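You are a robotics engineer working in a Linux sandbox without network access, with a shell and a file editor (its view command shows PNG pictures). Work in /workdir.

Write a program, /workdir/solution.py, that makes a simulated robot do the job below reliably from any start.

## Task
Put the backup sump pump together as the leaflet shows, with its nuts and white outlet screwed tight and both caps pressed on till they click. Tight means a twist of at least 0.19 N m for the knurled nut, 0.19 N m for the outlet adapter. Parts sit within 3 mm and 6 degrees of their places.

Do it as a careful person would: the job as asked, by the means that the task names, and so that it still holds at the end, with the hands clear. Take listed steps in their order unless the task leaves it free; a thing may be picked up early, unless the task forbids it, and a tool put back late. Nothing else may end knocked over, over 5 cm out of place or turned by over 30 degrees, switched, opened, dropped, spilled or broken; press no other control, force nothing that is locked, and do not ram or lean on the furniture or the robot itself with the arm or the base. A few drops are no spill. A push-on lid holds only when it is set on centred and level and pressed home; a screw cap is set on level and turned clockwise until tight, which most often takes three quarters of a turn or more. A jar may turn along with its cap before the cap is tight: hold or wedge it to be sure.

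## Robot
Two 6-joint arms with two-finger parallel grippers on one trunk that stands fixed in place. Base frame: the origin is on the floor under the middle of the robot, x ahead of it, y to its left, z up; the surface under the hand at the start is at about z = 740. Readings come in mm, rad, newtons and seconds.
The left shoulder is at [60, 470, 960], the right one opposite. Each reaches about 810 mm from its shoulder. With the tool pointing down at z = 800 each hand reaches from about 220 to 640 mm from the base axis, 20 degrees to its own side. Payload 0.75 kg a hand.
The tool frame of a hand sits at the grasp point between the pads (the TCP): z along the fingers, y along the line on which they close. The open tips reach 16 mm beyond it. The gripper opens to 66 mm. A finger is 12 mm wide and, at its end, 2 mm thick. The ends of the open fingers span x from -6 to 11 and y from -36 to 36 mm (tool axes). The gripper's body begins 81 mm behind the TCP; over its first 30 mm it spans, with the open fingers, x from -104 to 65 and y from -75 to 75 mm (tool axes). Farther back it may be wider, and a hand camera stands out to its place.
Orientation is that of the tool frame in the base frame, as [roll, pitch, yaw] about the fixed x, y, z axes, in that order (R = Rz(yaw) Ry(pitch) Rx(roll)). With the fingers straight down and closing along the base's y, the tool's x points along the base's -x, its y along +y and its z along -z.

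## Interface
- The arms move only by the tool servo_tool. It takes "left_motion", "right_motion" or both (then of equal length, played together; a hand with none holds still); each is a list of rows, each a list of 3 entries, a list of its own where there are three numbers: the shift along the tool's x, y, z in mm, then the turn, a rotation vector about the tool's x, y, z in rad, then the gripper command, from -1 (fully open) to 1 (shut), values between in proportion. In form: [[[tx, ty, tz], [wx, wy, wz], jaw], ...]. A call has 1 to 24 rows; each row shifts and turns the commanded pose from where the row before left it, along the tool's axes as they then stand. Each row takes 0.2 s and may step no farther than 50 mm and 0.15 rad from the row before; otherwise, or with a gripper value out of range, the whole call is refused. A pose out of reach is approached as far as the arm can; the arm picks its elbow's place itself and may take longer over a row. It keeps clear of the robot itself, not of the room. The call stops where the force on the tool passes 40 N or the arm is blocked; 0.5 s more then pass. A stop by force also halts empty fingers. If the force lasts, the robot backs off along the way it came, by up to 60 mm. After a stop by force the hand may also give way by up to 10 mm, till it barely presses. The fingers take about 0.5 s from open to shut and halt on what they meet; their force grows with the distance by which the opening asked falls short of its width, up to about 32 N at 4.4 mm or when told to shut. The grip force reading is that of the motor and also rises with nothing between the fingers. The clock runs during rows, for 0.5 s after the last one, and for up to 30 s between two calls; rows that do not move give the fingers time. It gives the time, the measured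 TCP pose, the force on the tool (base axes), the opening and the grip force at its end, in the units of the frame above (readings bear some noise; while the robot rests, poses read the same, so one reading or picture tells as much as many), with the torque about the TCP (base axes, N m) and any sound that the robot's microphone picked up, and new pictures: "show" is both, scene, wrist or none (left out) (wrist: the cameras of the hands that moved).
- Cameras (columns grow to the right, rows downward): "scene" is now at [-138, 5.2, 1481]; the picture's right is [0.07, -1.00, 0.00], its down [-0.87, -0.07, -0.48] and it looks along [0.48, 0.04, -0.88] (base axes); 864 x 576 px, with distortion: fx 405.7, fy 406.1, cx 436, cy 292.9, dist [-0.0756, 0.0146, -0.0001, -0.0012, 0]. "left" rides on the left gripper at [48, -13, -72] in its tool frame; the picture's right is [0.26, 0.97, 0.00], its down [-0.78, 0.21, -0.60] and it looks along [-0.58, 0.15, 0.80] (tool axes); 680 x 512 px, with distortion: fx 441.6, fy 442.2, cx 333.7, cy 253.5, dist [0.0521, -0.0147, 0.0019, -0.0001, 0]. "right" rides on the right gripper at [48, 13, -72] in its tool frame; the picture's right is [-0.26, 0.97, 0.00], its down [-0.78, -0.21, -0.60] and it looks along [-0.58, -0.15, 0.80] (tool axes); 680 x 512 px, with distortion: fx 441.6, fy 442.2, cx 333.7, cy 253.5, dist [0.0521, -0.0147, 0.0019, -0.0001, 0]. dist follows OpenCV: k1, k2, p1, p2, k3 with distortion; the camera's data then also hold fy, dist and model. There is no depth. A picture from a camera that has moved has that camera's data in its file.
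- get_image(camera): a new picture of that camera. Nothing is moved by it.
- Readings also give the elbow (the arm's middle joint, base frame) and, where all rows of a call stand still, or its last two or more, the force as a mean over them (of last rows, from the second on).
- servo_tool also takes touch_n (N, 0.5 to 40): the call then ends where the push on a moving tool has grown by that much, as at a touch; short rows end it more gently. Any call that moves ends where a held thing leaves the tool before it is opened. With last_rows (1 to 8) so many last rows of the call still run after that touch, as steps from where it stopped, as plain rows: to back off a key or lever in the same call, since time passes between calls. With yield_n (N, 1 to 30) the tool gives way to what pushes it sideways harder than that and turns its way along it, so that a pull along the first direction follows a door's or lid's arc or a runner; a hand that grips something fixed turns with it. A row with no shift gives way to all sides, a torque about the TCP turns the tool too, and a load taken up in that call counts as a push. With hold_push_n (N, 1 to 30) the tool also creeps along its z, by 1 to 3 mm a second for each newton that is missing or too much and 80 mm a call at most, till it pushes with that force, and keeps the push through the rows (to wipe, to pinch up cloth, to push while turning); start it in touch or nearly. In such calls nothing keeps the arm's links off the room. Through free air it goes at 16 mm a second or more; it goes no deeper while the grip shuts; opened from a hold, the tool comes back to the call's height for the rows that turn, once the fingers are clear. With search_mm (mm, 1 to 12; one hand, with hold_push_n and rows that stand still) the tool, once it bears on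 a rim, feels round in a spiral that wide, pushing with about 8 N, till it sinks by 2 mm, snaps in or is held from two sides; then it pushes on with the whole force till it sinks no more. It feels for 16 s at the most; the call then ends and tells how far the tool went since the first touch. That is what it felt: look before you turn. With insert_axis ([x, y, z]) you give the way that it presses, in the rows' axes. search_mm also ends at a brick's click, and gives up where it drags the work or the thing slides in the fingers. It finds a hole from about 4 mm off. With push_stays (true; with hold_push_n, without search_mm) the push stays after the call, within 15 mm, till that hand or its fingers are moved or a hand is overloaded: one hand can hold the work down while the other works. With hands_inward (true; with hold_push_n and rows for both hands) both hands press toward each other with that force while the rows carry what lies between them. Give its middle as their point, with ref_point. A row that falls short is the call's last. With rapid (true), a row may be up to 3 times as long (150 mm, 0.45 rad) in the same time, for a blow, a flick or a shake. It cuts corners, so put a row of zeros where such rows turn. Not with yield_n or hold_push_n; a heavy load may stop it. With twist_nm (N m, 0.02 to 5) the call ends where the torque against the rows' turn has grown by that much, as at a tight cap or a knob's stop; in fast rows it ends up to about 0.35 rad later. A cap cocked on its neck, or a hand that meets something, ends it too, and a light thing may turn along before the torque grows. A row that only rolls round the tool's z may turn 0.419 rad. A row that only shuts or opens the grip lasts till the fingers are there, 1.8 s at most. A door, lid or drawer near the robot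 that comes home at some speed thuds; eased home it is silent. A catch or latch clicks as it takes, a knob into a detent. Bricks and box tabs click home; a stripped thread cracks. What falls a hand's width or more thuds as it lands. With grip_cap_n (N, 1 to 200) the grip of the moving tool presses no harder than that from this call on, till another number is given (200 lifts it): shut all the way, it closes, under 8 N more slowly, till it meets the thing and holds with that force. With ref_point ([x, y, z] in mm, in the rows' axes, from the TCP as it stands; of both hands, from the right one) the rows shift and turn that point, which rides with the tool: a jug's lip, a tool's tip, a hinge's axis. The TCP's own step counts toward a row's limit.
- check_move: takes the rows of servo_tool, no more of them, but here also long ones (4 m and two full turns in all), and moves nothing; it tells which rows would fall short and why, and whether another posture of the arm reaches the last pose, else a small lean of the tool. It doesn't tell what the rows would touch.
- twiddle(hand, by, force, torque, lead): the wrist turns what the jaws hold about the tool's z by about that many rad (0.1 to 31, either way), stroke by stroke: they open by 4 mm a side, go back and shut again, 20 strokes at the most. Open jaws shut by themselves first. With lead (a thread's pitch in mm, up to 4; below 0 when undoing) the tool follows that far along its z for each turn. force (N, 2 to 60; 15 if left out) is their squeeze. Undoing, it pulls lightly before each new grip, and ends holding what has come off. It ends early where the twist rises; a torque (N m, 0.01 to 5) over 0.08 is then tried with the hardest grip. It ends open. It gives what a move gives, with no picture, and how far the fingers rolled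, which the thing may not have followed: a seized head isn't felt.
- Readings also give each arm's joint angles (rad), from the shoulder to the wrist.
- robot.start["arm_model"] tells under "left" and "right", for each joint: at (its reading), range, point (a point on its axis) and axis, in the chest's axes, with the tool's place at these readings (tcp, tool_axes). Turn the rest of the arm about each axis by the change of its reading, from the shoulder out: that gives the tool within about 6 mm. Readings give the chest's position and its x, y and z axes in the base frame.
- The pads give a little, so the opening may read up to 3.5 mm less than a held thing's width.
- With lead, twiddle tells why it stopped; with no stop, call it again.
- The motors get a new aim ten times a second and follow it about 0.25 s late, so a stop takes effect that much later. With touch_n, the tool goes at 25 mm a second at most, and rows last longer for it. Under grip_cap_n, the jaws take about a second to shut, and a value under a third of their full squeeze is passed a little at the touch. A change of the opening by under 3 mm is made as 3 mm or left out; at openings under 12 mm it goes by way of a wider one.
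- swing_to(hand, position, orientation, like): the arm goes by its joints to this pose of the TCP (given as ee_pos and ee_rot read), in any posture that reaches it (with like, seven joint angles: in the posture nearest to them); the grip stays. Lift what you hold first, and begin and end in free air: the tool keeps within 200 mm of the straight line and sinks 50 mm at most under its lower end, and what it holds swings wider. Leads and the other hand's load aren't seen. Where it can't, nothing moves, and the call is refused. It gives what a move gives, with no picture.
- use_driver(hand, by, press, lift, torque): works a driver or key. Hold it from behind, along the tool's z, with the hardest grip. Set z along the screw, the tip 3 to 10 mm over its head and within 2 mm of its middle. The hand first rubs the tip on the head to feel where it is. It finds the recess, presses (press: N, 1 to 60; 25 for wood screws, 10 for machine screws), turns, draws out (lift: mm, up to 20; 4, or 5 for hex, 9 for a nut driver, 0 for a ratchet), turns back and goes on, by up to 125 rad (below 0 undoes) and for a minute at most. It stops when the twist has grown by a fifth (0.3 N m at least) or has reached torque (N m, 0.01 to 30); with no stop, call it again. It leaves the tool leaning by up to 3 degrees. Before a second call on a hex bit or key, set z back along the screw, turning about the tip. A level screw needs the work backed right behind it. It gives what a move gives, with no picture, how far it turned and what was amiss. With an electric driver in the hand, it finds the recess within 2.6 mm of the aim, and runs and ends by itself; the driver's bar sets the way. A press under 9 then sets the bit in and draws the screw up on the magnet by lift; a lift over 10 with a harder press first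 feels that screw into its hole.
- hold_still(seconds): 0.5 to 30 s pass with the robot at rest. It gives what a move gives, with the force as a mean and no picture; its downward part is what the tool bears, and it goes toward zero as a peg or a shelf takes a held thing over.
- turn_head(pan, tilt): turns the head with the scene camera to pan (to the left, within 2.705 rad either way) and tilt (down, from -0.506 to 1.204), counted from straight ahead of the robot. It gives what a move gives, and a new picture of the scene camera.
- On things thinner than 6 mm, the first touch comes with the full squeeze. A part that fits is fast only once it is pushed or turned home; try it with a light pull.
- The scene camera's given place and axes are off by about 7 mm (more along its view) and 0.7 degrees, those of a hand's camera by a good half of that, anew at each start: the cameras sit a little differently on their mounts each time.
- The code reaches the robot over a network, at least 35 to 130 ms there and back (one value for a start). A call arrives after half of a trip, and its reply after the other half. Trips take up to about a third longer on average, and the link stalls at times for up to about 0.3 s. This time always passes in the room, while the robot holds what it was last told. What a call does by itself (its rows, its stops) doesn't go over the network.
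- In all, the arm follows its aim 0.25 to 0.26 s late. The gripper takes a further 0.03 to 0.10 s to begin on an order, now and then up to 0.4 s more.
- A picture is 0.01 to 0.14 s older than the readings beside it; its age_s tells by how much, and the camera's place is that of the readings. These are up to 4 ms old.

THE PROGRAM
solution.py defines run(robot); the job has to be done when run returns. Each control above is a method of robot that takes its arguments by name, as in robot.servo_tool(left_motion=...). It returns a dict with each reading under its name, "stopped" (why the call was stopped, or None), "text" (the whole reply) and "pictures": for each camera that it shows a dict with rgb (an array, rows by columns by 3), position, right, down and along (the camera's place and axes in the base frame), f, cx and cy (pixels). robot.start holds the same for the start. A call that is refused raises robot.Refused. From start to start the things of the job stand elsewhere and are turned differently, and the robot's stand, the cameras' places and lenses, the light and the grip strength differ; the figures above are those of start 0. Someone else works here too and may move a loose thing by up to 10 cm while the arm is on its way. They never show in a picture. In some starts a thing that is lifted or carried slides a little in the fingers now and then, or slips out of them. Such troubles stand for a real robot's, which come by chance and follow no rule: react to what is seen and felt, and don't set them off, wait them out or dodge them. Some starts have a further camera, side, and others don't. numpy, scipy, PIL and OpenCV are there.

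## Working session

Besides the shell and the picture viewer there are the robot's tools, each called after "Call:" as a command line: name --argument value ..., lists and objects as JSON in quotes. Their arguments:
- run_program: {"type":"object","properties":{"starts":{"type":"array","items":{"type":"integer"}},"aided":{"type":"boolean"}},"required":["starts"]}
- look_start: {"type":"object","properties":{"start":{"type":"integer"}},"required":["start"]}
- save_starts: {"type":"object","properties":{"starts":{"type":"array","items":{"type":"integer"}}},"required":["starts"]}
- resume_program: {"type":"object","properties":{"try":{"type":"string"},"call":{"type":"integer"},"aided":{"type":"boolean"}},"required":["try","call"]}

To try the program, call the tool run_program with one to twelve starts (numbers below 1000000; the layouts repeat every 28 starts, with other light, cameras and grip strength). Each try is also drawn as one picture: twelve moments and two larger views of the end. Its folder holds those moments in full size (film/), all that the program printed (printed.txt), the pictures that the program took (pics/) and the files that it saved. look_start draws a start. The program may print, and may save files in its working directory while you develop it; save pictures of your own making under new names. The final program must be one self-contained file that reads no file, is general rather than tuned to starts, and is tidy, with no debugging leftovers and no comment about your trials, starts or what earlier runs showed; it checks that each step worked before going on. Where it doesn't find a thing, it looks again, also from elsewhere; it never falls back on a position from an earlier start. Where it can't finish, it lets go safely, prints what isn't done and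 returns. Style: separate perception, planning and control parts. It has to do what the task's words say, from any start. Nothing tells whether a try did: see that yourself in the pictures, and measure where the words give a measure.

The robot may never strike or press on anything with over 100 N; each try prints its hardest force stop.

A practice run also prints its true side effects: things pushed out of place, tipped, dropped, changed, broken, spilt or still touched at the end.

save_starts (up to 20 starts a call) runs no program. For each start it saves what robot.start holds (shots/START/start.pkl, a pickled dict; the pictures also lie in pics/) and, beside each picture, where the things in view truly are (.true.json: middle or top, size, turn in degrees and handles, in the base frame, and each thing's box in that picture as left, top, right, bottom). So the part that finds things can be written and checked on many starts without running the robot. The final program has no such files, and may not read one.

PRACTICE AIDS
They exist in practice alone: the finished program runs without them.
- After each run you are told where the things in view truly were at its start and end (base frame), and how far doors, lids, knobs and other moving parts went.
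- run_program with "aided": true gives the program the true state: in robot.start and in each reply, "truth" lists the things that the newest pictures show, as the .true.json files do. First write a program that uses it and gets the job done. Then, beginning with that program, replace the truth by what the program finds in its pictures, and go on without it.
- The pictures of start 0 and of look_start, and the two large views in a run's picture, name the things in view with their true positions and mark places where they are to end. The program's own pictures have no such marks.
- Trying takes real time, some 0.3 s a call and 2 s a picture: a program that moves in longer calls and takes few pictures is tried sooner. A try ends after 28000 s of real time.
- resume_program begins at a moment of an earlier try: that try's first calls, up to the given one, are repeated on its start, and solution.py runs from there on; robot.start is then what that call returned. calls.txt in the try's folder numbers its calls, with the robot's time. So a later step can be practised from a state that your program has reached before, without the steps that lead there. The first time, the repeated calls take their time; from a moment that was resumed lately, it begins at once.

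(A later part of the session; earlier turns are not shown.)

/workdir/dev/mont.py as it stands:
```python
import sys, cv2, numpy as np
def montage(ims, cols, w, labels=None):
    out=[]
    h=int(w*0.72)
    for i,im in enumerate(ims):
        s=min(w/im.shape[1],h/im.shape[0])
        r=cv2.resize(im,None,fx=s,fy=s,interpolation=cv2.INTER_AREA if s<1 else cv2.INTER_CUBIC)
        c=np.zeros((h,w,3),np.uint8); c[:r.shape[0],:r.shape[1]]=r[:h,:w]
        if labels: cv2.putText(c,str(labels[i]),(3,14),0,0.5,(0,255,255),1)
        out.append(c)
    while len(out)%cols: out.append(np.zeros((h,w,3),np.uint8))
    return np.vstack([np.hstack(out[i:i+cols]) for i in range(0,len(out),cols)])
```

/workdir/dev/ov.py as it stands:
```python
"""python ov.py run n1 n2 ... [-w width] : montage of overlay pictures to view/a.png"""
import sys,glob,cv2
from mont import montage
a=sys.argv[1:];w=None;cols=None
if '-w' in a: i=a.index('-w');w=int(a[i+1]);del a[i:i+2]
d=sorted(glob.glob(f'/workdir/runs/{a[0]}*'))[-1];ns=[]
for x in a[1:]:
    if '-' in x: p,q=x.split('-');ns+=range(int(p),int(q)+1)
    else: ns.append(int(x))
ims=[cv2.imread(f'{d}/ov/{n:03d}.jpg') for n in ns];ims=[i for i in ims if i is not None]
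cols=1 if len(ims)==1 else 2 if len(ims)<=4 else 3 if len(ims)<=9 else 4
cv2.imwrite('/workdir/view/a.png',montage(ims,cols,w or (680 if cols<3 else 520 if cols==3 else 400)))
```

Call:
run_program --starts '[4,6,10,22]' --aided true

```text
start 4: the program ran to its end; ended at 1333 s after 553 calls; force stops 0; side effects: standby rod is still touched; picture: runs/040_start4/film.png
truly, at the start (base frame, mm): pump housing middle [546.0, 133.0, 782.0], turned -91.0 degrees; impeller shaft middle [590.0, -95.0, 782.0], turned -90.0 degrees; impeller middle [361.0, 546.0, 766.0], turned -116.0 degrees; seal ring middle [379.0, 369.0, 755.0], turned -91.0 degrees; pump motor middle [544.0, 380.0, 776.0], turned -144.0 degrees; check poppet middle [508.0, -261.0, 759.0], turned -114.0 degrees; riser pipe middle [484.0, -323.0, 780.0], turned 91.0 degrees; float rod middle [590.0, -215.0, 811.0], turned -90.0 degrees; float bumper middle [419.0, -300.0, 747.0], turned 42.0 degrees; float middle [475.0, -139.0, 765.0], turned 33.0 degrees; knurled nut middle [521.0, -60.0, 748.0], turned 144.0 degrees; knurled nut middle [395.0, -102.0, 748.0], turned 51.0 degrees; knurled nut middle [340.0, -163.0, 748.0], turned 113.0 degrees; terminal cap middle [590.0, 579.0, 750.0], turned -77.0 degrees; outlet adapter middle [407.0, 109.0, 763.0], turned 17.0 degrees; float stop middle [448.0, -76.0, 749.0], turned -57.0 degrees
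truly, at the end (base frame, mm): pump housing middle [486.0, 192.0, 782.0], turned -89.0 degrees; impeller shaft middle [486.0, 198.0, 784.0], turned 122.0 degrees; impeller middle [486.0, 198.0, 790.0], turned -132.0 degrees; seal ring middle [487.0, 198.0, 789.0], turned -69.0 degrees; pump motor middle [497.0, 198.0, 828.0], turned -89.0 degrees; check poppet middle [488.0, 80.0, 795.0], turned -37.0 degrees; riser pipe middle [489.0, 81.0, 855.0], turned -132.0 degrees; float rod middle [220.0, -382.0, 1035.0], turned 88.0 degrees; float bumper middle [419.0, -300.0, 747.0], turned 42.0 degrees; float middle [475.0, -139.0, 765.0], turned 33.0 degrees; knurled nut middle [455.0, 142.0, 820.0], turned -102.0 degrees; knurled nut middle [550.0, 199.0, 820.0], turned 85.0 degrees; knurled nut middle [453.0, 253.0, 820.0], turned 51.0 degrees; terminal cap middle [590.0, 579.0, 750.0], turned -77.0 degrees; outlet adapter middle [489.0, 80.0, 814.0], turned -42.0 degrees; float stop middle [448.0, -76.0, 749.0], turned -57.0 degrees
given up the rod is not seen where it should be

start 6: the program crashed; ended at 1630 s after 667 calls; force stops 0; side effects: standby rod on the floor; picture: runs/040_start6/film.png
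truly, at the start (base frame, mm): pump housing middle [512.0, 75.0, 782.0], turned 96.0 degrees; impeller shaft middle [640.0, -95.0, 782.0], turned -90.0 degrees; impeller middle [557.0, 623.0, 766.0], turned -177.0 degrees; seal ring middle [393.0, 383.0, 750.0], turned -91.0 degrees; pump motor middle [600.0, 349.0, 776.0], turned 122.0 degrees; check poppet middle [698.0, -206.0, 759.0], turned 116.0 degrees; riser pipe middle [500.0, -316.0, 780.0], turned 110.0 degrees; float rod middle [640.0, -215.0, 811.0], turned -90.0 degrees; float bumper middle [384.0, -40.0, 747.0], turned -15.0 degrees; float middle [543.0, -239.0, 765.0], turned -44.0 degrees; knurled nut middle [387.0, -90.0, 748.0], turned 45.0 degrees; knurled nut middle [340.0, 54.0, 748.0], turned -118.0 degrees; knurled nut middle [410.0, 272.0, 748.0], turned 7.0 degrees; terminal cap middle [555.0, 517.0, 750.0], turned -24.0 degrees; outlet adapter middle [406.0, -198.0, 763.0], turned -123.0 degrees; float stop middle [337.0, -96.0, 749.0], turned -116.0 degrees
truly, at the end (base frame, mm): pump housing middle [433.0, 131.0, 782.0], turned 91.0 degrees; impeller shaft middle [434.0, 125.0, 784.0], turned -13.0 degrees; impeller middle [434.0, 125.0, 791.0], turned 122.0 degrees; seal ring middle [434.0, 125.0, 789.0], turned -76.0 degrees; pump motor middle [423.0, 124.0, 828.0], turned 91.0 degrees; check poppet middle [431.0, 243.0, 795.0], turned -131.0 degrees; riser pipe middle [432.0, 243.0, 855.0], turned 171.0 degrees; float rod middle [231.0, -381.0, 5.0], turned 121.0 degrees; float bumper middle [384.0, -40.0, 747.0], turned -15.0 degrees; float middle [543.0, -239.0, 765.0], turned -44.0 degrees; knurled nut middle [465.0, 181.0, 820.0], turned 10.0 degrees; knurled nut middle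 [370.0, 124.0, 820.0], turned -73.0 degrees; knurled nut middle [467.0, 70.0, 820.0], turned 22.0 degrees; terminal cap middle [555.0, 517.0, 750.0], turned -24.0 degrees; outlet adapter middle [432.0, 243.0, 814.0], turned -6.0 degrees; float stop middle [337.0, -96.0, 749.0], turned -116.0 degrees
Traceback (most recent call last):
  File "solution.py", line 2425, in run
    s=steps[i];w.persist(*s);checkpoint(w,s[0].__name__+' '+(SEATS[s[1]].name if s[1:] else ''),i=i+1)
               ~~~~~~~~~^^^^
  File "solution.py", line 2314, in persist
    return step(*arguments)
  File "solution.py", line 2278, in fit
    if not self.is_home(thing, seat):
           ~~~~~~~~~~~~^^^^^^^^^^^^^
  File "solution.py", line 2272, in is_home
    return self.is_on(thing, seat) and self.offset(thing, seat)[2] < (seat.release + 3 if seat.pitch else 2.5)
           ~~~~~~~~~~^^^^^^^^^^^^^
  File "solution.py", line 2268, in is_on
    offset = self.offset(thing, seat)
  File "solution.py", line 2047, in offset
    return spot(inverse(self.site(seat)), thing.place)
                                          ^^^^^^^^^^^
  File "solution.py", line 744, in place
    return self.pose[:3, 3]
           ~~~~~~~~~^^^^^^^
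TypeError: 'NoneType' object is not subscriptable

start 10: the program crashed; ended at 838 s after 305 calls; force stops 0; side effects: none; picture: runs/040_start10/film.png
truly, at the start (base frame, mm): pump housing middle [579.0, 50.0, 782.0], turned -85.0 degrees; impeller shaft middle [640.0, -145.0, 782.0], turned -90.0 degrees; impeller middle [538.0, 575.0, 766.0], turned -128.0 degrees; seal ring middle [425.0, 335.0, 755.0], turned -90.0 degrees; pump motor middle [585.0, 333.0, 776.0], turned 68.0 degrees; check poppet middle [565.0, -376.0, 759.0], turned 73.0 degrees; riser pipe middle [416.0, -53.0, 780.0], turned 24.0 degrees; float rod middle [640.0, -265.0, 811.0], turned -90.0 degrees; float bumper middle [444.0, 176.0, 747.0], turned 111.0 degrees; float middle [500.0, -152.0, 765.0], turned 83.0 degrees; knurled nut middle [450.0, 255.0, 748.0], turned -4.0 degrees; knurled nut middle [389.0, 207.0, 748.0], turned -58.0 degrees; knurled nut middle [440.0, 25.0, 748.0], turned -71.0 degrees; terminal cap middle [781.0, 443.0, 750.0], turned 144.0 degrees; outlet adapter middle [382.0, -238.0, 763.0], turned -30.0 degrees; float stop middle [582.0, -133.0, 749.0], turned -27.0 degrees
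truly, at the end (base frame, mm): pump housing middle [408.0, 89.0, 782.0], turned -73.0 degrees; impeller shaft middle [406.0, 95.0, 784.0], turned -48.0 degrees; impeller middle [407.0, 94.0, 790.0], turned 175.0 degrees; seal ring middle [406.0, 94.0, 789.0], turned -121.0 degrees; pump motor middle [416.0, 98.0, 828.0], turned -72.0 degrees; check poppet middle [565.0, -376.0, 759.0], turned 73.0 degrees; riser pipe middle [383.0, -106.0, 780.0], turned 31.0 degrees; float rod middle [640.0, -265.0, 811.0], turned -90.0 degrees; float bumper middle [520.0, 256.0, 747.0], turned 118.0 degrees; float middle [500.0, -152.0, 765.0], turned 83.0 degrees; knurled nut middle [534.0, 203.0, 752.0], turned -29.0 degrees; knurled nut middle [339.0, 233.0, 748.0], turned -58.0 degrees; knurled nut middle [325.0, 3.0, 748.0], turned -85.0 degrees; terminal cap middle [781.0, 443.0, 750.0], turned 144.0 degrees; outlet adapter middle [382.0, -238.0, 763.0], turned -30.0 degrees; float stop middle [582.0, -133.0, 749.0], turned -27.0 degrees
Traceback (most recent call last):
  File "solution.py", line 2425, in run
    s=steps[i];w.persist(*s);checkpoint(w,s[0].__name__+' '+(SEATS[s[1]].name if s[1:] else ''),i=i+1)
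               ~~~~~~~~~^^^^
  File "solution.py", line 2314, in persist
    return step(*arguments)
  File "solution.py", line 2278, in fit
    if not self.is_home(thing, seat):
           ~~~~~~~~~~~~^^^^^^^^^^^^^
  File "solution.py", line 2272, in is_home
    return self.is_on(thing, seat) and self.offset(thing, seat)[2] < (seat.release + 3 if seat.pitch else 2.5)
           ~~~~~~~~~~^^^^^^^^^^^^^
  File "solution.py", line 2268, in is_on
    offset = self.offset(thing, seat)
  File "solution.py", line 2047, in offset
    return spot(inverse(self.site(seat)), thing.place)
                                          ^^^^^^^^^^^
  File "solution.py", line 744, in place
    return self.pose[:3, 3]
           ~~~~~~~~~^^^^^^^
TypeError: 'NoneType' object is not subscriptable

start 22: the program ran to its end; ended at 1472 s after 623 calls; force stops 1, the hardest at 40 N; side effects: standby rod on the floor; standby adapter is still touched; picture: runs/040_start22/film.png
truly, at the start (base frame, mm): pump housing middle [629.0, 100.0, 782.0], turned -93.0 degrees; impeller shaft middle [690.0, -95.0, 782.0], turned -90.0 degrees; impeller middle [486.0, 514.0, 766.0], turned -16.0 degrees; seal ring middle [475.0, 385.0, 755.0], turned -90.0 degrees; pump motor middle [656.0, 358.0, 776.0], turned 43.0 degrees; check poppet middle [730.0, -165.0, 759.0], turned -104.0 degrees; riser pipe middle [455.0, -262.0, 780.0], turned -33.0 degrees; float rod middle [690.0, -215.0, 811.0], turned -90.0 degrees; float bumper middle [599.0, -121.0, 747.0], turned -163.0 degrees; float middle [505.0, -167.0, 765.0], turned -19.0 degrees; knurled nut middle [502.0, 219.0, 748.0], turned -116.0 degrees; knurled nut middle [480.0, 288.0, 748.0], turned -46.0 degrees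; knurled nut middle [464.0, 139.0, 748.0], turned 0.0 degrees; terminal cap middle [734.0, 532.0, 750.0], turned -95.0 degrees; outlet adapter middle [609.0, -314.0, 763.0], turned -144.0 degrees; float stop middle [404.0, -61.0, 749.0], turned 8.0 degrees
truly, at the end (base frame, mm): pump housing middle [453.0, 192.0, 782.0], turned -76.0 degrees; pump motor middle [462.0, 201.0, 828.0], turned -76.0 degrees; check poppet middle [481.0, 84.0, 795.0], turned -105.0 degrees; riser pipe middle [455.0, -262.0, 780.0], turned -33.0 degrees; float bumper middle [599.0, -121.0, 747.0], turned -163.0 degrees; float middle [505.0, -167.0, 765.0], turned -19.0 degrees; knurled nut middle [407.0, 244.0, 820.0], turned -93.0 degrees; knurled nut middle [435.0, 136.0, 820.0], turned -96.0 degrees; knurled nut middle [514.0, 214.0, 820.0], turned -7.0 degrees; terminal cap middle [734.0, 532.0, 750.0], turned -95.0 degrees; outlet adapter middle [233.0, -375.0, 1022.0], turned -57.0 degrees; float stop middle [404.0, -61.0, 749.0], turned 8.0 degrees
truly, parts that move: utility light switch turns from 0 (shut) to 50 (open) degrees: 50 at the start, 50 to 50 on the way, 50 at the end
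given up the adapter is not seen where it should be
```

```bash
cd /workdir/dev; for s in 4 6 10 22; do echo "--- $s" $(stat -c '%y' ../runs/040_start$s/ov/001.jpg ../runs/040_start$s/log.txt | cut -c12-19); W=170 ./lg 040_start$s | grep -E "=====|SETBACK|GIVEN|stop |REGAIN|lost|HEARD|REFUSED" | grep -v -E " pic |search|leg |shut "| head -70; done
```

```text
--- 4 05:04:06 05:27:53
 145.1 SETBACK the adapter is not seen where it should be
 154.1 lost adapter
 188.1 [real 129] ===== shaft
 274.6 [real 199] ===== impeller
 313.9 [real 240] ===== ring
 343.4 [real 269] ===== motor
 379.6 [real 307] ===== nut
 511.3 [real 485] ===== nut
 664.2 [real 694] ===== nut
 819.8 [real 936] ===== tighten nut 6
 834.4 [real 960] ===== tighten nut 5
 848.0 [real 974] ===== tighten nut 4
 865.8 [real 996] ===== tighten nut 6
 882.8 [real 1010] ===== tighten nut 5
 898.6 [real 1032] ===== tighten nut 4
 916.5 [real 1057] ===== poppet
 961.2 [real 1099] ===== adapter
1068.4 [real 1249] ===== tighten adapter 8
1078.5 [real 1261] ===== riser
1130.4 [real 1305] ===== rod
1158.5 SETBACK the rod is not seen where it should be
1180.9 lost bumper
1186.4 [real 1349] ===== rod
1195.2   stop ['chest position: [-0.0, -0.2, 960.0]', 'chest axes: [[1.0, 0.0, 0.0], [0.0, 1.0, 0.0], [0.0, 0.0, 1.0]]', 'head pan, tilt: [0.208, 0.948]'] F [-10.4, -10.0
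1196.0 SETBACK the right arm was stopped on its way
1197.8 REFUSED it found no way there; nothing moved
1224.2 [real 1383] ===== rod
1234.0 SETBACK the rod is not seen where it should be
1265.3 [real 1418] ===== rod
1275.2 SETBACK the rod is not seen where it should be
1306.5 [real 1454] ===== rod
1316.4 SETBACK the rod is not seen where it should be
1316.4 GIVEN UP the rod is not seen where it should be
--- 6 05:04:05 05:28:47
 135.8   stop stopped in row 6 (left hand): the held thing left the tool; the commanded pose is now the measured one F [1.0, 0.5, 0.2] M [0.01, 0.08, 0.04]
 136.6 SETBACK the nut is not in the hand
 213.1 [real 149] ===== shaft
 257.9   REGAINED housing
 269.1 [real 191] ===== impeller
 321.7 SETBACK the fingers have no room to press on the impeller
 323.9 [real 235] ===== impeller
 343.2   REGAINED impeller
 351.0 [real 268] ===== ring
 385.1 [real 299] ===== motor
 428.5 [real 341] ===== nut
 584.8 [real 544] ===== nut
 717.7 [real 703] ===== nut
 858.6 [real 888] ===== tighten nut 6
 871.9 [real 906] ===== tighten nut 5
 892.6 [real 932] ===== tighten nut 4
 911.3 [real 953] ===== tighten nut 6
 925.6 [real 967] ===== tighten nut 5
 945.5 [real 987] ===== tighten nut 4
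 963.5 [real 1008] ===== poppet
1029.1 SETBACK the rod does not go in
1056.1 [real 1087] ===== poppet
1071.5   HEARD heard: thud, thud, thud
1146.7 [real 1160] ===== adapter
1277.4 [real 1308] ===== tighten adapter 8
1287.3 [real 1320] ===== riser
1354.4   REGAINED riser
1363.6   REGAINED riser
1376.2 [real 1390] ===== rod
1393.7 SETBACK the rod is not in the hand
1627.7 SETBACK not found: rod
1629.8 [real 1531] ===== rod
--- 10 05:04:04 05:13:15
 374.2 [real 271] ===== shaft
 408.0   REGAINED housing
 421.4 [real 307] ===== impeller
 474.5 [real 350] ===== ring
 503.9 [real 377] ===== motor
 565.4 [real 441] ===== nut
 582.0 SETBACK the fingers did not get the nut
 588.3 lost nut
 835.1 SETBACK not found: nut
 837.5 [real 598] ===== nut
--- 22 05:04:02 05:27:49
  86.0 lost rod
 192.9   stop stopped in row 7 (left hand): the force on the tool passed its limit at 40 N (the readings are from after the  F [0.9, -2.7, 6.1] M [0.21, 0.6, 0.15]
 229.3 SETBACK the housing is not seen where it should be
 255.1   REGAINED housing
 365.1 [real 271] ===== shaft
 409.9   REGAINED shaft
 438.1 [real 330] ===== impeller
 471.4 [real 361] ===== ring
 496.9 [real 386] ===== motor
 552.2 [real 446] ===== nut
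 701.6 [real 626] ===== nut
 869.2 [real 841] ===== nut
1010.9 [real 1045] ===== tighten nut 6
1021.3 [real 1058] ===== tighten nut 5
1035.8 [real 1076] ===== tighten nut 4
1051.0 [real 1091] ===== tighten nut 6
1068.3 [real 1108] ===== tighten nut 5
1083.6 [real 1128] ===== tighten nut 4
1098.8 [real 1142] ===== poppet
1124.8   REGAINED rod
1130.2   REGAINED rod
1131.7   REGAINED rod
1133.0   REGAINED rod
1138.9   REGAINED rod
1140.0   REGAINED rod
1144.6   REGAINED rod
1145.9   REGAINED rod
1163.2 SETBACK the rod does not go in
1191.5 [real 1224] ===== poppet
1206.3   HEARD heard: thud
1248.9 [real 1281] ===== adapter
1269.0 SETBACK the adapter is not seen where it should be
1295.8 [real 1326] ===== adapter
1316.4 SETBACK the adapter is not seen where it should be
1343.1 [real 1366] ===== adapter
1363.5 SETBACK the adapter is not seen where it should be
1391.8 [real 1405] ===== adapter
1411.2 SETBACK the adapter is not seen where it should be
1439.4 [real 1445] ===== adapter
1459.1 SETBACK the adapter is not seen where it should be
1459.1 GIVEN UP the adapter is not seen where it should be
```

```bash
cd /workdir/dev; W=190 ./lg 040_start4 | sed -n '/===== rod/,$p' | head -42; grep -n -A12 "1158.5\|1156\.\|1154\." ../runs/040_start4/log.txt | grep " rod " | head
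```

```text
1130.4 [real 1305] ===== rod
1130.4 leg rod right hand 11.6 goal [ 0. inf] lean 45.0
1149.8     pic 189 right seen rod rack float | miss bumper8
1151.6     pic 190 right seen rod rack float | miss bumper8
1155.5     pic 191 right seen rod rack float | miss bumper8
1155.5   settle [ 0.8  0.2 -0.3]
1156.8   shut rod 6.4 31.7
1158.5     pic 192 right seen stop rack float | miss rod1 bumper8
1158.5 SETBACK the rod is not seen where it should be
1160.7 search [] left 74.78 [557.8  55.7 976. ]
1180.9 lost bumper
1180.9     pic 193 left seen bumper rack float | miss rod1
1180.9 search [] left 29.03 [441.3 -19.  888.6]
1186.4     pic 194 left seen stop rack float | miss rod1
1186.4 [real 1349] ===== rod
1186.4   meeting 2.97 (array([372.6,  -3.8, 938.9]), 10.786155105035524, 14.999999999999982)
1195.2   stop ['chest position: [-0.0, -0.2, 960.0]', 'chest axes: [[1.0, 0.0, 0.0], [0.0, 1.0, 0.0], [0.0, 0.0, 1.0]]', 'head pan, tilt: [0.208, 0.948]'] F [-10.4, -10.0, -1.7] M [-0.18, -0
1196.0   anchor None [ 0.   0.  -0.  -0.  -0.   0.1] F [-0.7, -0.8, 0.8] M [0.06, -0.38, -0.37]
1196.0 SETBACK the right arm was stopped on its way
1197.8 search [] left 77.93 [506.7 221.1 945.6]
1197.8 REFUSED it found no way there; nothing moved
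1213.4     pic 195 left seen nut adapter rack float nut housing motor riser nut | miss rod1
1213.4 search [] left 25.31 [395.4 235.9 904.2]
1224.2     pic 196 left seen nut adapter rack float housing motor bumper stop riser | miss rod1
1224.2 [real 1383] ===== rod
1224.2   meeting 2.97 (array([372.6,  -3.8, 938.9]), 10.786155105035524, 14.999999999999982)
1234.0     pic 197 right seen housing motor | miss adapter1 rod1
1234.0 SETBACK the rod is not seen where it should be
1236.4 search [] left 78.76 [506.7 221.1 945.6]
1254.6     pic 198 left seen nut adapter float nut housing motor riser nut | miss rod1
1254.6 search [] left 25.53 [395.4 235.9 904.2]
1265.3     pic 199 left seen nut adapter rack float housing motor bumper stop | miss rod1
1265.3 [real 1418] ===== rod
1265.3   meeting 2.97 (array([372.6,  -3.8, 938.9]), 10.786155105035524, 14.999999999999982)
1275.2     pic 200 right seen housing riser adapter | miss rod1
1275.2 SETBACK the rod is not seen where it should be
1277.5 search [] left 79.58 [506.7 221.1 945.6]
1295.7     pic 201 left seen nut adapter float nut housing motor riser nut | miss rod1
1295.7 search [] left 25.66 [395.4 235.9 904.2]
1306.5     pic 202 left seen nut adapter rack float housing motor bumper stop riser | miss rod1
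1306.5 [real 1454] ===== rod
1306.5   meeting 2.97 (array([372.6,  -3.8, 938.9]), 10.786155105035524, 14.999999999999982)
1405:1156.8   shut rod 6.4 31.7
1409:1158.5         rod q0.52 c0.10 s13 n125 sh0.61
1410:1158.5         rod q0.56 c0.24 s12 n131 sh0.63
1411:1158.5         rod q0.45 c0.46 s3 n128 sh0.64
1413:1158.5 SETBACK the rod is not seen where it should be
```

```bash
cd /workdir/dev; W=190 ./lg 040_start4 | sed -n '/CHECKPOINT survey/,/===== impeller/p'
```

```text
 116.4 [real 77] CHECKPOINT survey call 30 116.4_6390_-3697
 116.4 drag plan [('l', 120), ('l', 121), ('l', 148)] []
 126.7     pic 24 left seen housing motor | miss bumper1
 128.4     pic 25 left seen housing motor | miss bumper1
 130.7     pic 26 left seen housing motor | miss bumper1
 130.7   settle [ 0.6  0.6 -0.1]
 131.8   shut housing 34.2 31.9
 136.2     pic 27 left seen housing motor | miss bumper1
 136.2   tug left 120.32 gone [-19.7  23.7   0. ] now [531.2 167.  740.4] -89.53
 136.2 drag plan [('l', 147), ('l', 147)] ['adapter']
 143.2     pic 28 left seen nut adapter rack float housing | miss bumper1
 145.1     pic 29 left seen housing rack nut float | miss adapter1 bumper1
 145.1 SETBACK the adapter is not seen where it should be
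 147.4 search [] left 80.62 [501.5 313.6 945.6]
 154.1 lost adapter
 154.1     pic 30 left seen nut adapter nut housing motor ring stop | miss bumper1
 154.1 search [] left 27.96 [ 360.9  202.9 1054.7]
 159.8     pic 31 left seen nut adapter rack float nut housing ring motor stop nut | miss bumper1
 159.8 drag plan [('l', 121), ('l', 148)] []
 166.6     pic 32 left seen housing motor | miss bumper1
 168.2     pic 33 left seen housing motor | miss bumper1
 170.4     pic 34 left seen housing motor | miss bumper1
 170.4   settle [ 1.4  2.4 -0.2]
 171.4   settle [ 0.7  1.1 -0.2]
 172.2   settle [-0.2  0.5 -0.8]
 173.1   shut housing 33.9 32.2
 177.4     pic 35 left seen housing motor | miss bumper1
 177.4   tug left 121.24 gone [-17.7  21.6   0. ] now [513.6 188.2 740.3] -89.29
 177.4 drag plan [('l', 148)] []
 181.0   shut housing 33.9 31.9
 185.3     pic 36 left seen housing motor ring | miss bumper1
 185.3   tug left 148.15 gone [-25.3  13.8   0. ] now [488.5 202.4 740.3] -88.36
 185.3 drag plan [] []
 188.1 [real 129] CHECKPOINT draw_near  call 62 188.1_2322_-3701
 188.1 [real 129] ===== shaft
 188.1 leg shaft right hand 15.05 goal [ 0. inf] lean 45.0
 207.2     pic 37 right seen shaft rack stop nut | miss bumper1
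 208.8     pic 38 right seen shaft rack stop nut | miss bumper1
 211.6     pic 39 right seen shaft rack nut | miss bumper1
 211.6   settle [ 1.7 -0.8 -0.7]
 212.5   settle [1.3 0.7 2.6]
 213.3   settle [0.7 1.1 3.2]
 214.0   settle [-0.5 -0.1 -0.9]
 215.0   shut shaft 6.7 31.9
 216.8     pic 40 right seen shaft rack nut | miss bumper1
 216.8   in hand [ 1.5 -0.1  0.2 -0.4  0.   0.1]
 216.8   meeting 4.26 (array([368.2,   3.2, 957.4]), 10.62383047365992, 18.99999999999999)
 230.6     pic 41 right seen housing shaft nut adapter | miss bumper1
 237.3     pic 42 left seen shaft nut rack float | miss bumper2
 239.1     pic 43 left seen shaft nut rack float riser | miss bumper2
 240.8     pic 44 left seen shaft nut rack float riser | miss bumper2
 240.8   settle [-0.2  1.1 -3.2]
 241.8   settle [-0.1 -1.4  0.5]
 242.6   settle [-0.  -1.4  2.6]
 243.3   settle [-0.2 -0.   0.1]
 244.3   shut shaft 6.7 32.4
 255.4     pic 45 left seen shaft poppet nut rack float riser | miss bumper2
 255.4   in hand [-1.2  0.  -0.1 -0.1  0.1 -0.2]
 261.9     pic 46 left seen housing shaft motor | miss bumper2
 263.6     pic 47 left seen housing shaft motor | miss bumper2
 263.6   at [-0.6  0.8 32.3  0.   0.2  0.1]
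 265.1     pic 48 left seen housing shaft motor | miss bumper2
 265.1   at [-0.6 -0.1 22.2 -0.2  0.1  0.3]
 265.1   settle [-0.4  0.5  1.2]
 266.1   settle [ 0.1  1.1 -1.3]
 266.9   settle [ 0.1 -0.3  0.1]
 268.4     pic 49 left seen housing shaft motor | miss bumper2
 268.4   lowered 9 [ 0.   0.   9.1  0.   0.1 -0.1] [0.1, 0.1, 3.0]
 268.4    TRUE pump housing in housing [-0.  0.  0.] foot [740.0, 824.0] tilt 0 yaw -89.0
 268.4    TRUE impeller shaft in housing [ 0.   0.1 15. ] foot [755.0, 832.0] tilt 0 yaw 122.0
 269.9     pic 50 left seen housing shaft motor | miss bumper2
 269.9   lowered -2.0 [ 0.3  0.7 -0.4  0.3 -0.   0.2] [0.0, -0.6, 6.0]
 269.9    TRUE pump housing in housing [-0.  0.  0.] foot [740.0, 824.0] tilt 0 yaw -89.0
 269.9    TRUE impeller shaft in housing [0.  0.1 6. ] foot [746.0, 822.0] tilt 0 yaw 122.0
 273.3     pic 51 left seen housing shaft motor | miss bumper2
 273.3   rests [ 0.   0.1  0.1 -0.1 -0.1 -0. ]
 273.3    TRUE pump housing in housing [-0.  0.  0.] foot [740.0, 824.0] tilt 0 yaw -89.0
 273.3    TRUE impeller shaft in housing [0.  0.1 6. ] foot [746.0, 822.0] tilt 0 yaw 122.0
 274.6 [real 199] CHECKPOINT fit shaft call 100 274.6_1995_-3674
 274.6 [real 199] ===== impeller
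```

```bash
cd /workdir/dev; python ov.py 040_start4 28 29 42 44 190 191 192 197 200
```

```text
(no output)
```

View /workdir/view/a.png

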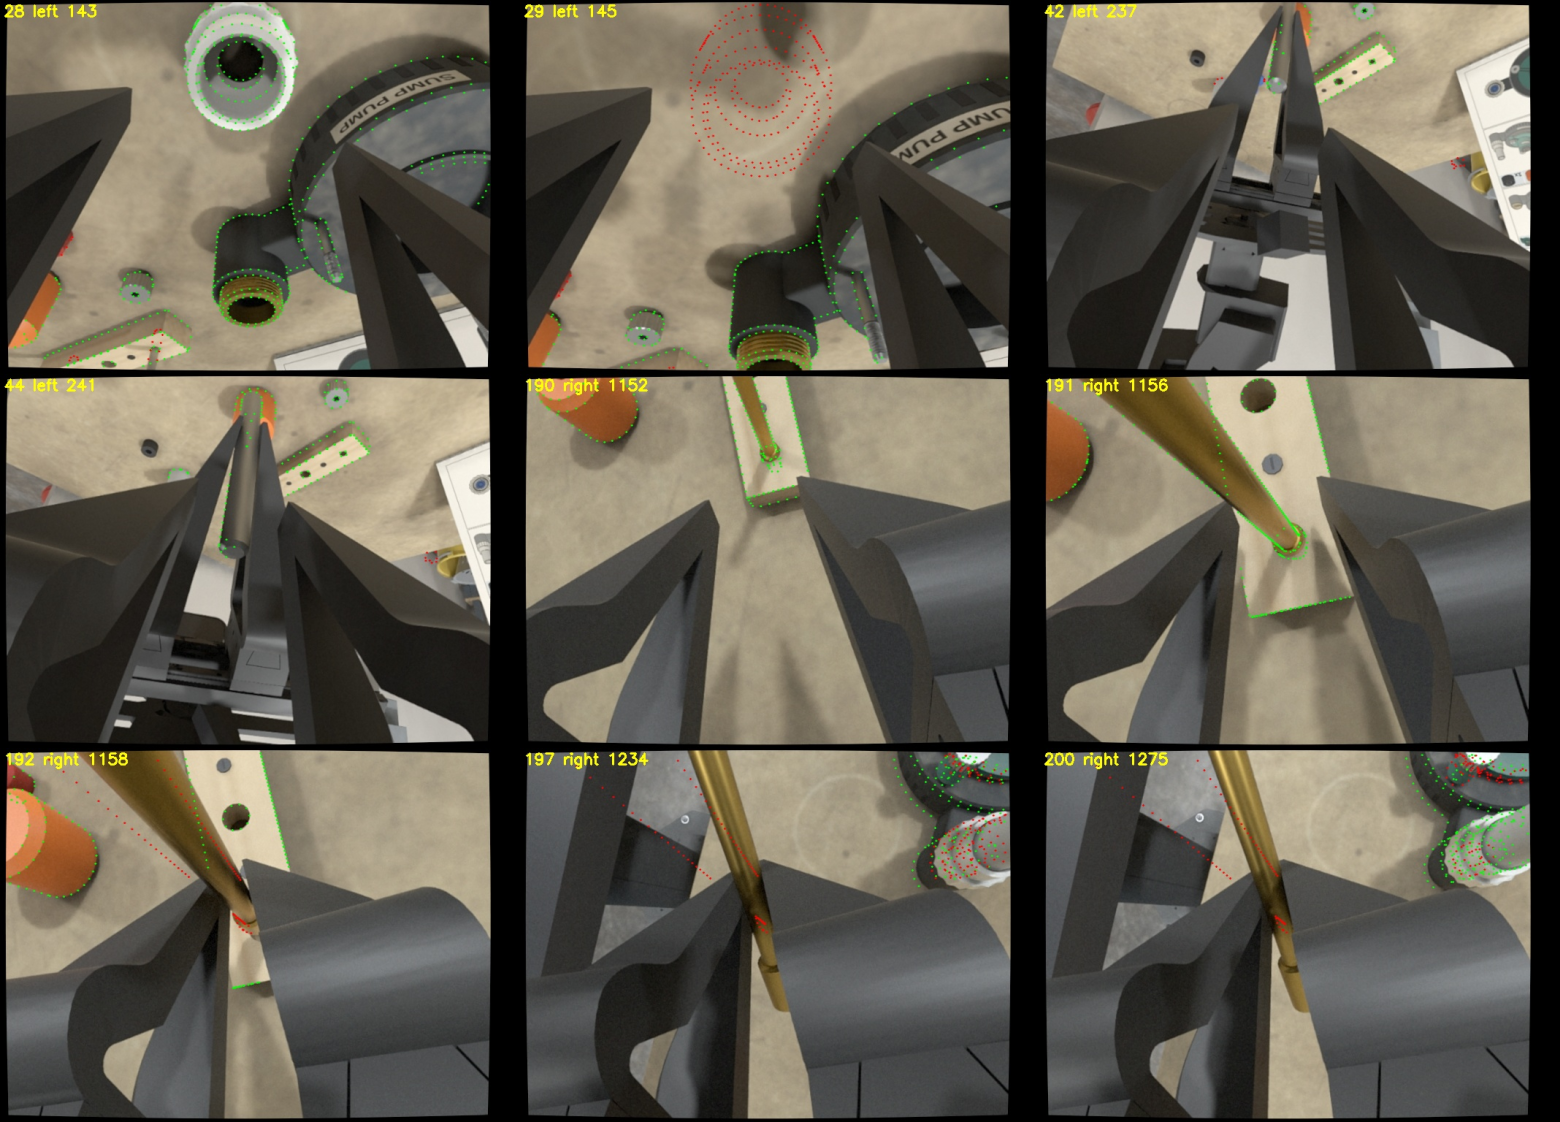

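```bash
cd /workdir/dev; W=170 ./lg 040_start6 | sed -n '/CHECKPOINT survey/,/===== ring/p' | grep -v -E "settle|TRUE pump h" | cut -c1-150; W=170 ./lg 040_start6 | sed -n '/===== poppet/,/HEARD/p' | grep -v -E "settle|TRUE pump h" | cut -c1-150 | head -60
```

```text
 121.3 [real 80] CHECKPOINT survey call 30 121.3_6365_-3713
 121.3 drag plan [('l', 139), ('l', 139), ('l', 139)] ['nut']
 129.2     pic 24 left seen housing ring nut | miss
 131.0     pic 25 left seen housing ring nut | miss
 132.6     pic 26 left seen housing nut | miss
 133.7   shut nut 23.7 28.3
 135.8   stop stopped in row 6 (left hand): the held thing left the tool; the commanded pose is now the measured one F [1.0, 0.5, 0.2] M [0.01, 0.08, 
 136.6   anchor None [ 0.  -0.1  0.   0.1 -0.2 -0. ] F [-3.5, 2.7, 0.9] M [0.02, 0.17, 0.03]
 136.6 SETBACK the nut is not in the hand
 139.6 search ['nut'] left 79.09 [400.  497.9 945.6]
 140.5   anchor None [-0.1  0.  -0.  -0.1  0.  -0. ] F [-2.1, 0.3, -2.4] M [0.02, -0.13, -0.02]
 147.1     pic 27 left seen nut housing cap motor ring bumper nut | miss
 147.1 search [] left 24.36 [265.6 456.2 904.2]
 155.7     pic 28 left seen shaft nut poppet adapter rack float nut housing motor ring rod stop bumper riser nut | miss
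 155.7 drag plan [('l', 139), ('l', 139), ('l', 139)] ['nut']
 165.4     pic 29 left seen housing ring nut | miss
 167.2     pic 30 left seen housing ring nut | miss
 168.8     pic 31 left seen housing nut | miss
 170.4   shut nut 23.4 28.7
 172.2     pic 32 left seen housing ring nut | miss
 172.2   in hand [ 0.5 -0.1 -0.6 -0.5 -0.9  0.1]
 175.1     pic 33 left seen housing ring nut | miss
 179.2     pic 34 left seen housing ring nut | miss
 179.2 drag plan [('l', 139), ('l', 139), ('l', 139)] []
 186.0     pic 35 left seen adapter nut housing bumper stop | miss
 187.7     pic 36 left seen adapter nut housing bumper stop | miss
 189.8     pic 37 left seen housing bumper | miss
 191.4   shut housing 34.9 28.1
 195.8     pic 38 left seen housing bumper nut | miss
 195.8   tug left 139.27 gone [-27.7  20.3   0. ] now [489.2  95.2 739.9] 96.32
 195.8 drag plan [('l', 138), ('l', 138)] []
 198.8   shut housing 34.9 28.4
 203.1     pic 39 left seen housing bumper nut | miss
 203.1   tug left 138.87 gone [-26.3  20.3   0. ] now [462.1 114.  739.8] 94.72
 203.1 drag plan [('l', 138)] []
 206.1   shut housing 35.1 27.6
 210.4     pic 40 left seen housing nut | miss
 210.4   tug left 138.48 gone [-24.5  19.4   0. ] now [437.3 132.3 739.7] 96.47
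 210.4 drag plan [] []
 213.1 [real 149] CHECKPOINT draw_near  call 74 213.1_1627_-3715
 213.1 [real 149] ===== shaft
 213.1 leg shaft right goal 3.85 goal [0. 2.] lean 45.0
 232.1     pic 41 right seen shaft rod rack | miss
 233.7     pic 42 right seen shaft poppet rack | miss
 235.2     pic 43 right seen shaft rack | miss
 236.3   shut shaft 6.5 27.4
 238.1     pic 44 right seen shaft rack poppet | miss
 238.1   in hand [ 1.   0.1 -0.9 -0.2 -0.1 -0.5]
 257.9   REGAINED housing
 257.9     pic 45 right seen shaft nut | miss
 259.7     pic 46 right seen housing shaft nut | miss
 259.7   at [-0.3 -1.  32.1 -0.2 -0.4 -0.1]
 261.1     pic 47 right seen housing shaft nut | miss
 261.1   at [-0.4 -0.8 21.2 -0.1 -0.1 -0.2]
 263.6     pic 48 right seen housing shaft nut | miss
 263.6   lowered 9 [ 0.1 -0.   5.9  0.3  0.2  0.1] [0.3, -1.1, 1.9]
 263.6    TRUE impeller shaft in housing [ 0.   0.1 12. ] foot [752.0, 828.0] tilt 1 yaw -14.0
 265.1     pic 49 right seen housing shaft nut | miss
 265.1   lowered -2.0 [ 0.1 -0.1 -0.2  0.3 -0.1 -0.1] [-7.5, -10.9, 7.9]
 265.1    TRUE impeller shaft in housing [0.  0.1 6. ] foot [746.0, 822.0] tilt 1 yaw -14.0
 267.8     pic 50 right seen housing shaft nut | miss
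 267.8   rests [ 0.1 -0.2 -1.1 -0.  -0.1  0. ]
 267.8    TRUE impeller shaft in housing [0.  0.1 6. ] foot [746.0, 822.0] tilt 0 yaw -14.0
 269.1 [real 191] CHECKPOINT fit shaft call 94 269.1_3598_1190
 269.1 [real 191] ===== impeller
 269.1 leg impeller left goal 0.01 goal [0.  1.5] lean 0.0
 290.8     pic 51 left seen impeller | miss
 292.5     pic 52 left seen impeller | miss
 294.4     pic 53 left seen impeller | miss
 296.0   shut impeller 22.8 28.5
 297.8     pic 54 left seen impeller | miss
 297.8   in hand [ 0.1  0.1  1.4  0.  -0.   0.1]
 307.4     pic 55 left seen impeller rack bumper housing | miss
 309.1     pic 56 left seen impeller rack housing bumper | miss
 309.1   at [ 0.2 -0.3 70.5 -0.  -0.1 -0.1]
 310.5     pic 57 left seen impeller rack housing | miss
 310.5   at [-0.  -0.2 62.4 -0.1 -0.1 -0.1]
 312.4     pic 58 left seen impeller rack housing | miss
 312.4   lowered 49 [ 2.2  0.9 54.4  0.1 -0.5  0. ] [2.7, -2.9, 9.1]
 312.4    TRUE impeller shaft in housing [-1.  -0.9  6. ] foot [746.0, 822.0] tilt 2 yaw -14.0
 312.4    TRUE impeller in housing [-2.  -1.9 78. ] foot [818.0, 871.0] tilt 0 yaw 125.0
 315.6     pic 59 left seen housing impeller | miss
 315.6   lowered -2.0 [ 2.1  1.   6.2 -0.1  0.9  0.4] [-2.7, 1.4, 11.9]
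 315.6    TRUE impeller shaft in housing [-1.  -0.9  6. ] foot [746.0, 822.0] tilt 2 yaw -12.0
 315.6    TRUE impeller in housing [-1.  -1.9 30. ] foot [768.0, 823.0] tilt 3 yaw 124.0
 317.0   press 4 F [-2.8, 2.2, 17.1] tip [440.3 130.5 800.1] w 22.8 clicks 0
 318.2   press 8 F [2.5, -4.1, 18.2] tip [440.3 131.2 797.9] w 22.8 clicks 0
 321.7     pic 60 left seen housing shaft rack impeller | miss
 321.7   rests [-0.   0.2  3.6  0.5  0.2  0. ]
 321.7    TRUE impeller shaft in housing [0.  0.1 6. ] foot [746.0, 822.0] tilt 0 yaw -12.0
 321.7    TRUE impeller in housing [ 0.   0.1 27. ] foot [767.0, 820.0] tilt 1 yaw 123.0
 321.7 SETBACK the fingers have no room to press on the impeller
 323.9 [real 235] ===== impeller
 323.9 leg impeller left goal 1.25 goal [1.2 2.7] lean 0.0
 325.7     pic 61 left seen impeller shaft poppet rack housing | miss
 327.4     pic 62 left seen housing shaft rack impeller | miss
 329.5     pic 63 left seen housing shaft impeller | miss
 331.3   shut impeller 22.8 27.8
 333.1     pic 64 left seen impeller rack housing | miss
 333.1   in hand [-1.1 -0.3 -1.7 -0.1  0.3 -0.1]
 335.4     pic 65 left seen impeller rack bumper housing | miss
 337.1     pic 66 left seen impeller rack housing | miss
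 337.1   at [-0.1  0.1 71.9 -0.1 -0.2  0.2]
 338.5     pic 67 left seen impeller rack housing | miss
 338.5   at [ 0.3  0.5 62.  -0.2  0.   0.2]
 340.4     pic 68 left seen impeller rack housing | miss
 340.4   lowered 49 [-0.3  1.  48.4 -0.1 -0.  -0.1] [1.0, -0.2, 0.6]
 340.4    TRUE impeller shaft in housing [-0.  -0.9 51. ] foot [791.0, 867.0] tilt 1 yaw -13.0
 340.4    TRUE impeller in housing [-0.  -0.9 73. ] foot [813.0, 865.0] tilt 0 yaw 123.0
 343.2   REGAINED impeller
 343.2     pic 69 left seen housing | miss
 343.2   lowered -2.0 [ 1.7  0.5  7.  -1.4  7.2 -0.3] [1.2, -1.5, 8.9]
 343.2    TRUE impeller shaft in housing [-3.1 -2.8 12. ] foot [751.0, 828.0] tilt 7 yaw -13.0
 343.2    TRUE impeller in housing [-4.1 -3.8 31. ] foot [765.0, 828.0] tilt 8 yaw 121.0
 344.7   press 4 F [3.8, -3.7, 14.9] tip [441.7 128.6 796.9] w 22.8 clicks 0
 345.9   press 8 F [1.4, -1.8, 15.3] tip [441.3 129.1 796. ] w 22.8 clicks 0
 349.6     pic 70 left seen housing shaft rack impeller | miss
 349.6   rests [ 0.2  0.   0.3 -0.1  0.3  0. ]
 349.6    TRUE impeller shaft in housing [0.  0.1 6. ] foot [746.0, 822.0] tilt 0 yaw -13.0
 349.6    TRUE impeller in housing [-0.  -0.9 25. ] foot [764.0, 817.0] tilt 1 yaw 122.0
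 351.0 [real 268] CHECKPOINT fit impeller call 131 351.0_1207_-3827
 351.0 [real 268] ===== ring
 963.5 [real 1008] ===== poppet
 963.5 leg poppet left goal inf goal [1.7 inf] lean 0.0
 963.5 leg poppet right bench 9.52 goal [1.7 inf] lean 41.0
 963.5 leg rod right goal 3.51 goal [inf 1.9] lean 45.0
 982.2     pic 156 right seen poppet rack rod adapter | miss
 984.0     pic 157 right seen poppet rack rod | miss
 986.0     pic 158 right seen rack rod | miss
 988.3   shut rod 6.9 28.4
 990.1     pic 159 right seen rod rack | miss
 990.1   in hand [-0.5  0.2  0.3  0.4 -0.   0.5]
 993.5     pic 160 right seen housing rack rod | miss
 995.1     pic 161 right seen housing rack rod | miss
 995.1   at [ 4.1  1.1 35.5 -0.1 -0.5 -0.1]
 996.5     pic 162 right seen rack rod | miss
 996.5   at [ 1.3  1.7 23.4  0.4 -0.1 -0. ]
1001.4     pic 163 right seen rack rod | miss
1001.4   lowered 9 [-0.3 -0.7 17.4 -1.   0.5 -0.4] [-4.2, -2.0, 7.7]
1002.7     pic 164 right seen housing rack rod | miss
1002.7   at [-1.3 -2.8 28.5 -0.4  0.2 -0.1]
1004.0     pic 165 right seen housing rack rod | miss
1004.0   at [ 2.3  0.8 26.2  0.4 -0.4  0.1]
1009.0     pic 166 right seen rack rod | miss
1009.0   lowered 9 [ 3.9  3.3 18.1 -0.2 -0.2  0.1] [0.9, 0.6, 5.6]
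1010.4     pic 167 right seen housing rack rod | miss
1010.4   at [ 5.1  2.1 36.8  0.1 -0.8 -0.2]
1011.8     pic 168 right seen rack rod | miss
1011.8   at [ 0.2 -0.1 20.3 -0.2  0.1  0.2]
1013.4     pic 169 right seen rack rod | miss
1013.4   lowered 9 [ 0.9 -0.6 18.  -0.8  0.4 -0.4] [4.9, 2.1, 6.8]
1014.8     pic 170 right seen housing rack rod | miss
1014.8   at [ 0.9  2.  35.3  0.1 -0.2 -0.3]
1016.2     pic 171 right seen housing rack rod | miss
1016.2   at [-2.9 -1.1 20.4 -0.2  0.2 -0.1]
1021.2     pic 172 right seen housing rack rod | miss
1021.2   lowered 9 [-0.3  1.1 19.2 -0.3  0.4 -0.3] [-6.9, -3.8, 8.9]
1022.5     pic 173 right seen housing rack rod | miss
1022.5   at [ 1.9  0.2 33.8  0.1 -0.1 -0.3]
1024.0     pic 174 right seen housing rack rod | miss
1024.0   at [-0.9 -2.2 19.5 -0.4  0.4 -0.2]
1029.1     pic 175 right seen housing rack rod | miss
1029.1   lowered 9 [ 0.7  2.9 19.6  0.4  0.3 -0.4] [4.3, 2.1, 7.8]
1029.1 SETBACK the rod does not go in
1031.3 search [] left 77.59 [554.1 147.5 904.2]
1050.3     pic 176 left seen poppet adapter rack float housing motor riser | miss
1050.3 search [] left 27.17 [473.8  84.8 937.5]
1056.1     pic 177 left seen poppet rack float housing bumper motor nut | miss
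1056.1 [real 1087] ===== poppet
1056.1 leg poppet right bench 9.52 goal [1.7 inf] lean 41.0
1071.5   HEARD heard: thud, thud, thud
```

```bash
cd /workdir/dev; W=170 ./lg 040_start6 | sed -n '/===== poppet/,/SETBACK/p' | grep -E "settle|lowered| at " | cut -c1-100 | head -42; echo;  W=170 ./lg 040_start22 | sed -n '/===== poppet/,/SETBACK/p' | grep -E "settle|lowered| at |REG|leg|in hand" | cut -c1-100 | head -50; python ov.py 040_start6 160 162 163 166 169 172
```

```text
 986.0   settle [-0.9 -1.1 -0.3]
 987.3   settle [0.9 0.  0.8]
 995.1   at [ 4.1  1.1 35.5 -0.1 -0.5 -0.1]
 996.5   at [ 1.3  1.7 23.4  0.4 -0.1 -0. ]
 996.5   settle [1.7 1.3 2.4]
 997.4   settle [ 0.5 -1.8 -2.6]
 998.2   settle [-0.1 -0.5  2.6]
 999.0   settle [2.8 0.4 4.1]
1001.4   lowered 9 [-0.3 -0.7 17.4 -1.   0.5 -0.4] [-4.2, -2.0, 7.7]
1002.7   at [-1.3 -2.8 28.5 -0.4  0.2 -0.1]
1004.0   at [ 2.3  0.8 26.2  0.4 -0.4  0.1]
1004.0   settle [2.4 0.2 5.2]
1005.0   settle [-2.1 -1.5 -2.6]
1005.8   settle [-2.8 -1.2 -3.1]
1006.5   settle [-0.9 -0.  -3.4]
1009.0   lowered 9 [ 3.9  3.3 18.1 -0.2 -0.2  0.1] [0.9, 0.6, 5.6]
1010.4   at [ 5.1  2.1 36.8  0.1 -0.8 -0.2]
1011.8   at [ 0.2 -0.1 20.3 -0.2  0.1  0.2]
1011.8   settle [ 0.2 -0.1 -0.7]
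1013.4   lowered 9 [ 0.9 -0.6 18.  -0.8  0.4 -0.4] [4.9, 2.1, 6.8]
1014.8   at [ 0.9  2.  35.3  0.1 -0.2 -0.3]
1016.2   at [-2.9 -1.1 20.4 -0.2  0.2 -0.1]
1016.2   settle [-3.1 -0.3 -0.6]
1017.2   settle [-0.7 -1.6 -0.6]
1018.0   settle [-0.2 -1.1 -2.6]
1018.8   settle [ 0.1 -0.7 -2.5]
1021.2   lowered 9 [-0.3  1.1 19.2 -0.3  0.4 -0.3] [-6.9, -3.8, 8.9]
1022.5   at [ 1.9  0.2 33.8  0.1 -0.1 -0.3]
1024.0   at [-0.9 -2.2 19.5 -0.4  0.4 -0.2]
1024.0   settle [-1.4 -1.9 -1.5]
1025.0   settle [-1.3 -0.6 -1.6]
1025.9   settle [-0.4 -1.  -1.8]
1026.7   settle [0.6 0.8 0.3]
1029.1   lowered 9 [ 0.7  2.9 19.6  0.4  0.3 -0.4] [4.3, 2.1, 7.8]
1081.0   settle [-0.5 -1.5 -0.7]
1082.0   settle [-0.8 -0.6 -0.6]
1123.4   settle [-0.6 -1.1 -1.4]
1124.5   settle [-0.2 -0.9  1.6]
1137.1   at [ 0.8 -0.9 32.2 -0.   0.1  0.3]
1138.8   at [ 0.1 -1.3 22.8  0.1  0.1  0.2]
1138.8   settle [1.1 0.6 1.8]
1139.9   settle [ 0.3  0.3 -0.3]

1098.8 leg poppet left goal inf goal [2.1 3.2] lean 0.0
1098.8 leg poppet right goal 10.85 goal [2.1 3.2] lean 54.0
1098.8 leg rod right goal 6.36 goal [inf 4.6] lean 48.0
1122.0   settle [-0.3  1.1  0.5]
1124.8   REGAINED rod
1124.8   in hand [-0.3 -0.2  1.   0.2  0.9 -0.3]
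1130.2   REGAINED rod
1131.7   REGAINED rod
1131.7   at [-0.8  2.2 36.5  0.9  0.9 -0.1]
1133.0   REGAINED rod
1133.0   at [-0.4 -0.9 20.9  0.2  0.1 -0.2]
1133.0   settle [ 0.3 -0.9 -0.1]
1133.9   settle [ 0.9 -1.4  0.2]
1134.7   settle [ 0.9 -1.1 -0.5]
1135.5   settle [1.9 0.8 4.1]
1137.6   lowered 9 [ 2.   0.4 18.3  0.  -0.  -0.1] [-4.1, -3.6, 8.6]
1138.9   REGAINED rod
1138.9   at [-2.   2.4 29.   0.5  1.   0.2]
1140.0   REGAINED rod
1140.0   at [-1.5 -0.  21.6  0.   0.4 -0.1]
1140.0   settle [-1.1 -1.1  0.6]
1140.9   settle [-1.2 -0.7  0.9]
1141.7   settle [1.5 1.1 3.5]
1142.5   settle [-1.   0.  -2.5]
1144.6   REGAINED rod
1144.6   lowered 9 [ 1.9 -2.2 18.6  0.2  0.2 -0.2] [-1.8, -0.1, 7.3]
1145.9   REGAINED rod
1145.9   at [-0.5 -0.4 32.7  1.   1.4 -0.2]
1147.2   at [-1.   0.4 21.9  0.3  0.5  0.2]
1147.2   settle [-0.9 -0.5  0.9]
1148.3   settle [-0.1 -0.1  0.5]
1149.9   lowered 9 [ 2.4 -1.2 18.9 -0.2  0.6 -0.1] [-12.0, -6.8, 4.7]
1151.2   at [ 0.8  0.6 32.7 -0.1  0.2 -0.1]
1152.5   at [-1.8  0.7 19.3 -0.   0.5  0.2]
1152.5   settle [-1.8 -0.8 -1.7]
1153.5   settle [-0.9 -1.1 -1.8]
1154.3   settle [ 0.5 -0.3  0.2]
1155.8   lowered 9 [ 2.5 -1.5 19.1 -0.1 -0.4 -0. ] [-8.5, -6.4, 7.2]
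1157.1   at [ 0.1  0.8 36.8  0.  -0.1  0. ]
1158.4   at [-1.8  1.6 19.4  0.2  0.4  0.1]
1158.4   settle [-2.4 -0.1 -1.6]
1159.3   settle [-0.1 -0.7 -0.9]
1160.1   settle [0.9 1.1 2.2]
1160.8   settle [-1.4  1.4 -1.6]
1163.2   lowered 9 [ 2.3 -0.6 19.4 -0.5  0.3  0.4] [-1.8, -1.8, 6.6]
1191.5 leg poppet right goal 10.91 goal [2.1 3.2] lean 54.0
1216.2   settle [-0.5  1.3 -1.7]
1217.2   settle [-0.4 -0.5 -0.1]
1220.0   in hand [ 2.1 -0.1  0.4 -0.7 -1.1  0.6]
1228.8   at [ 2.7 -0.9 32.4 -0.2  0.  -0.4]
```

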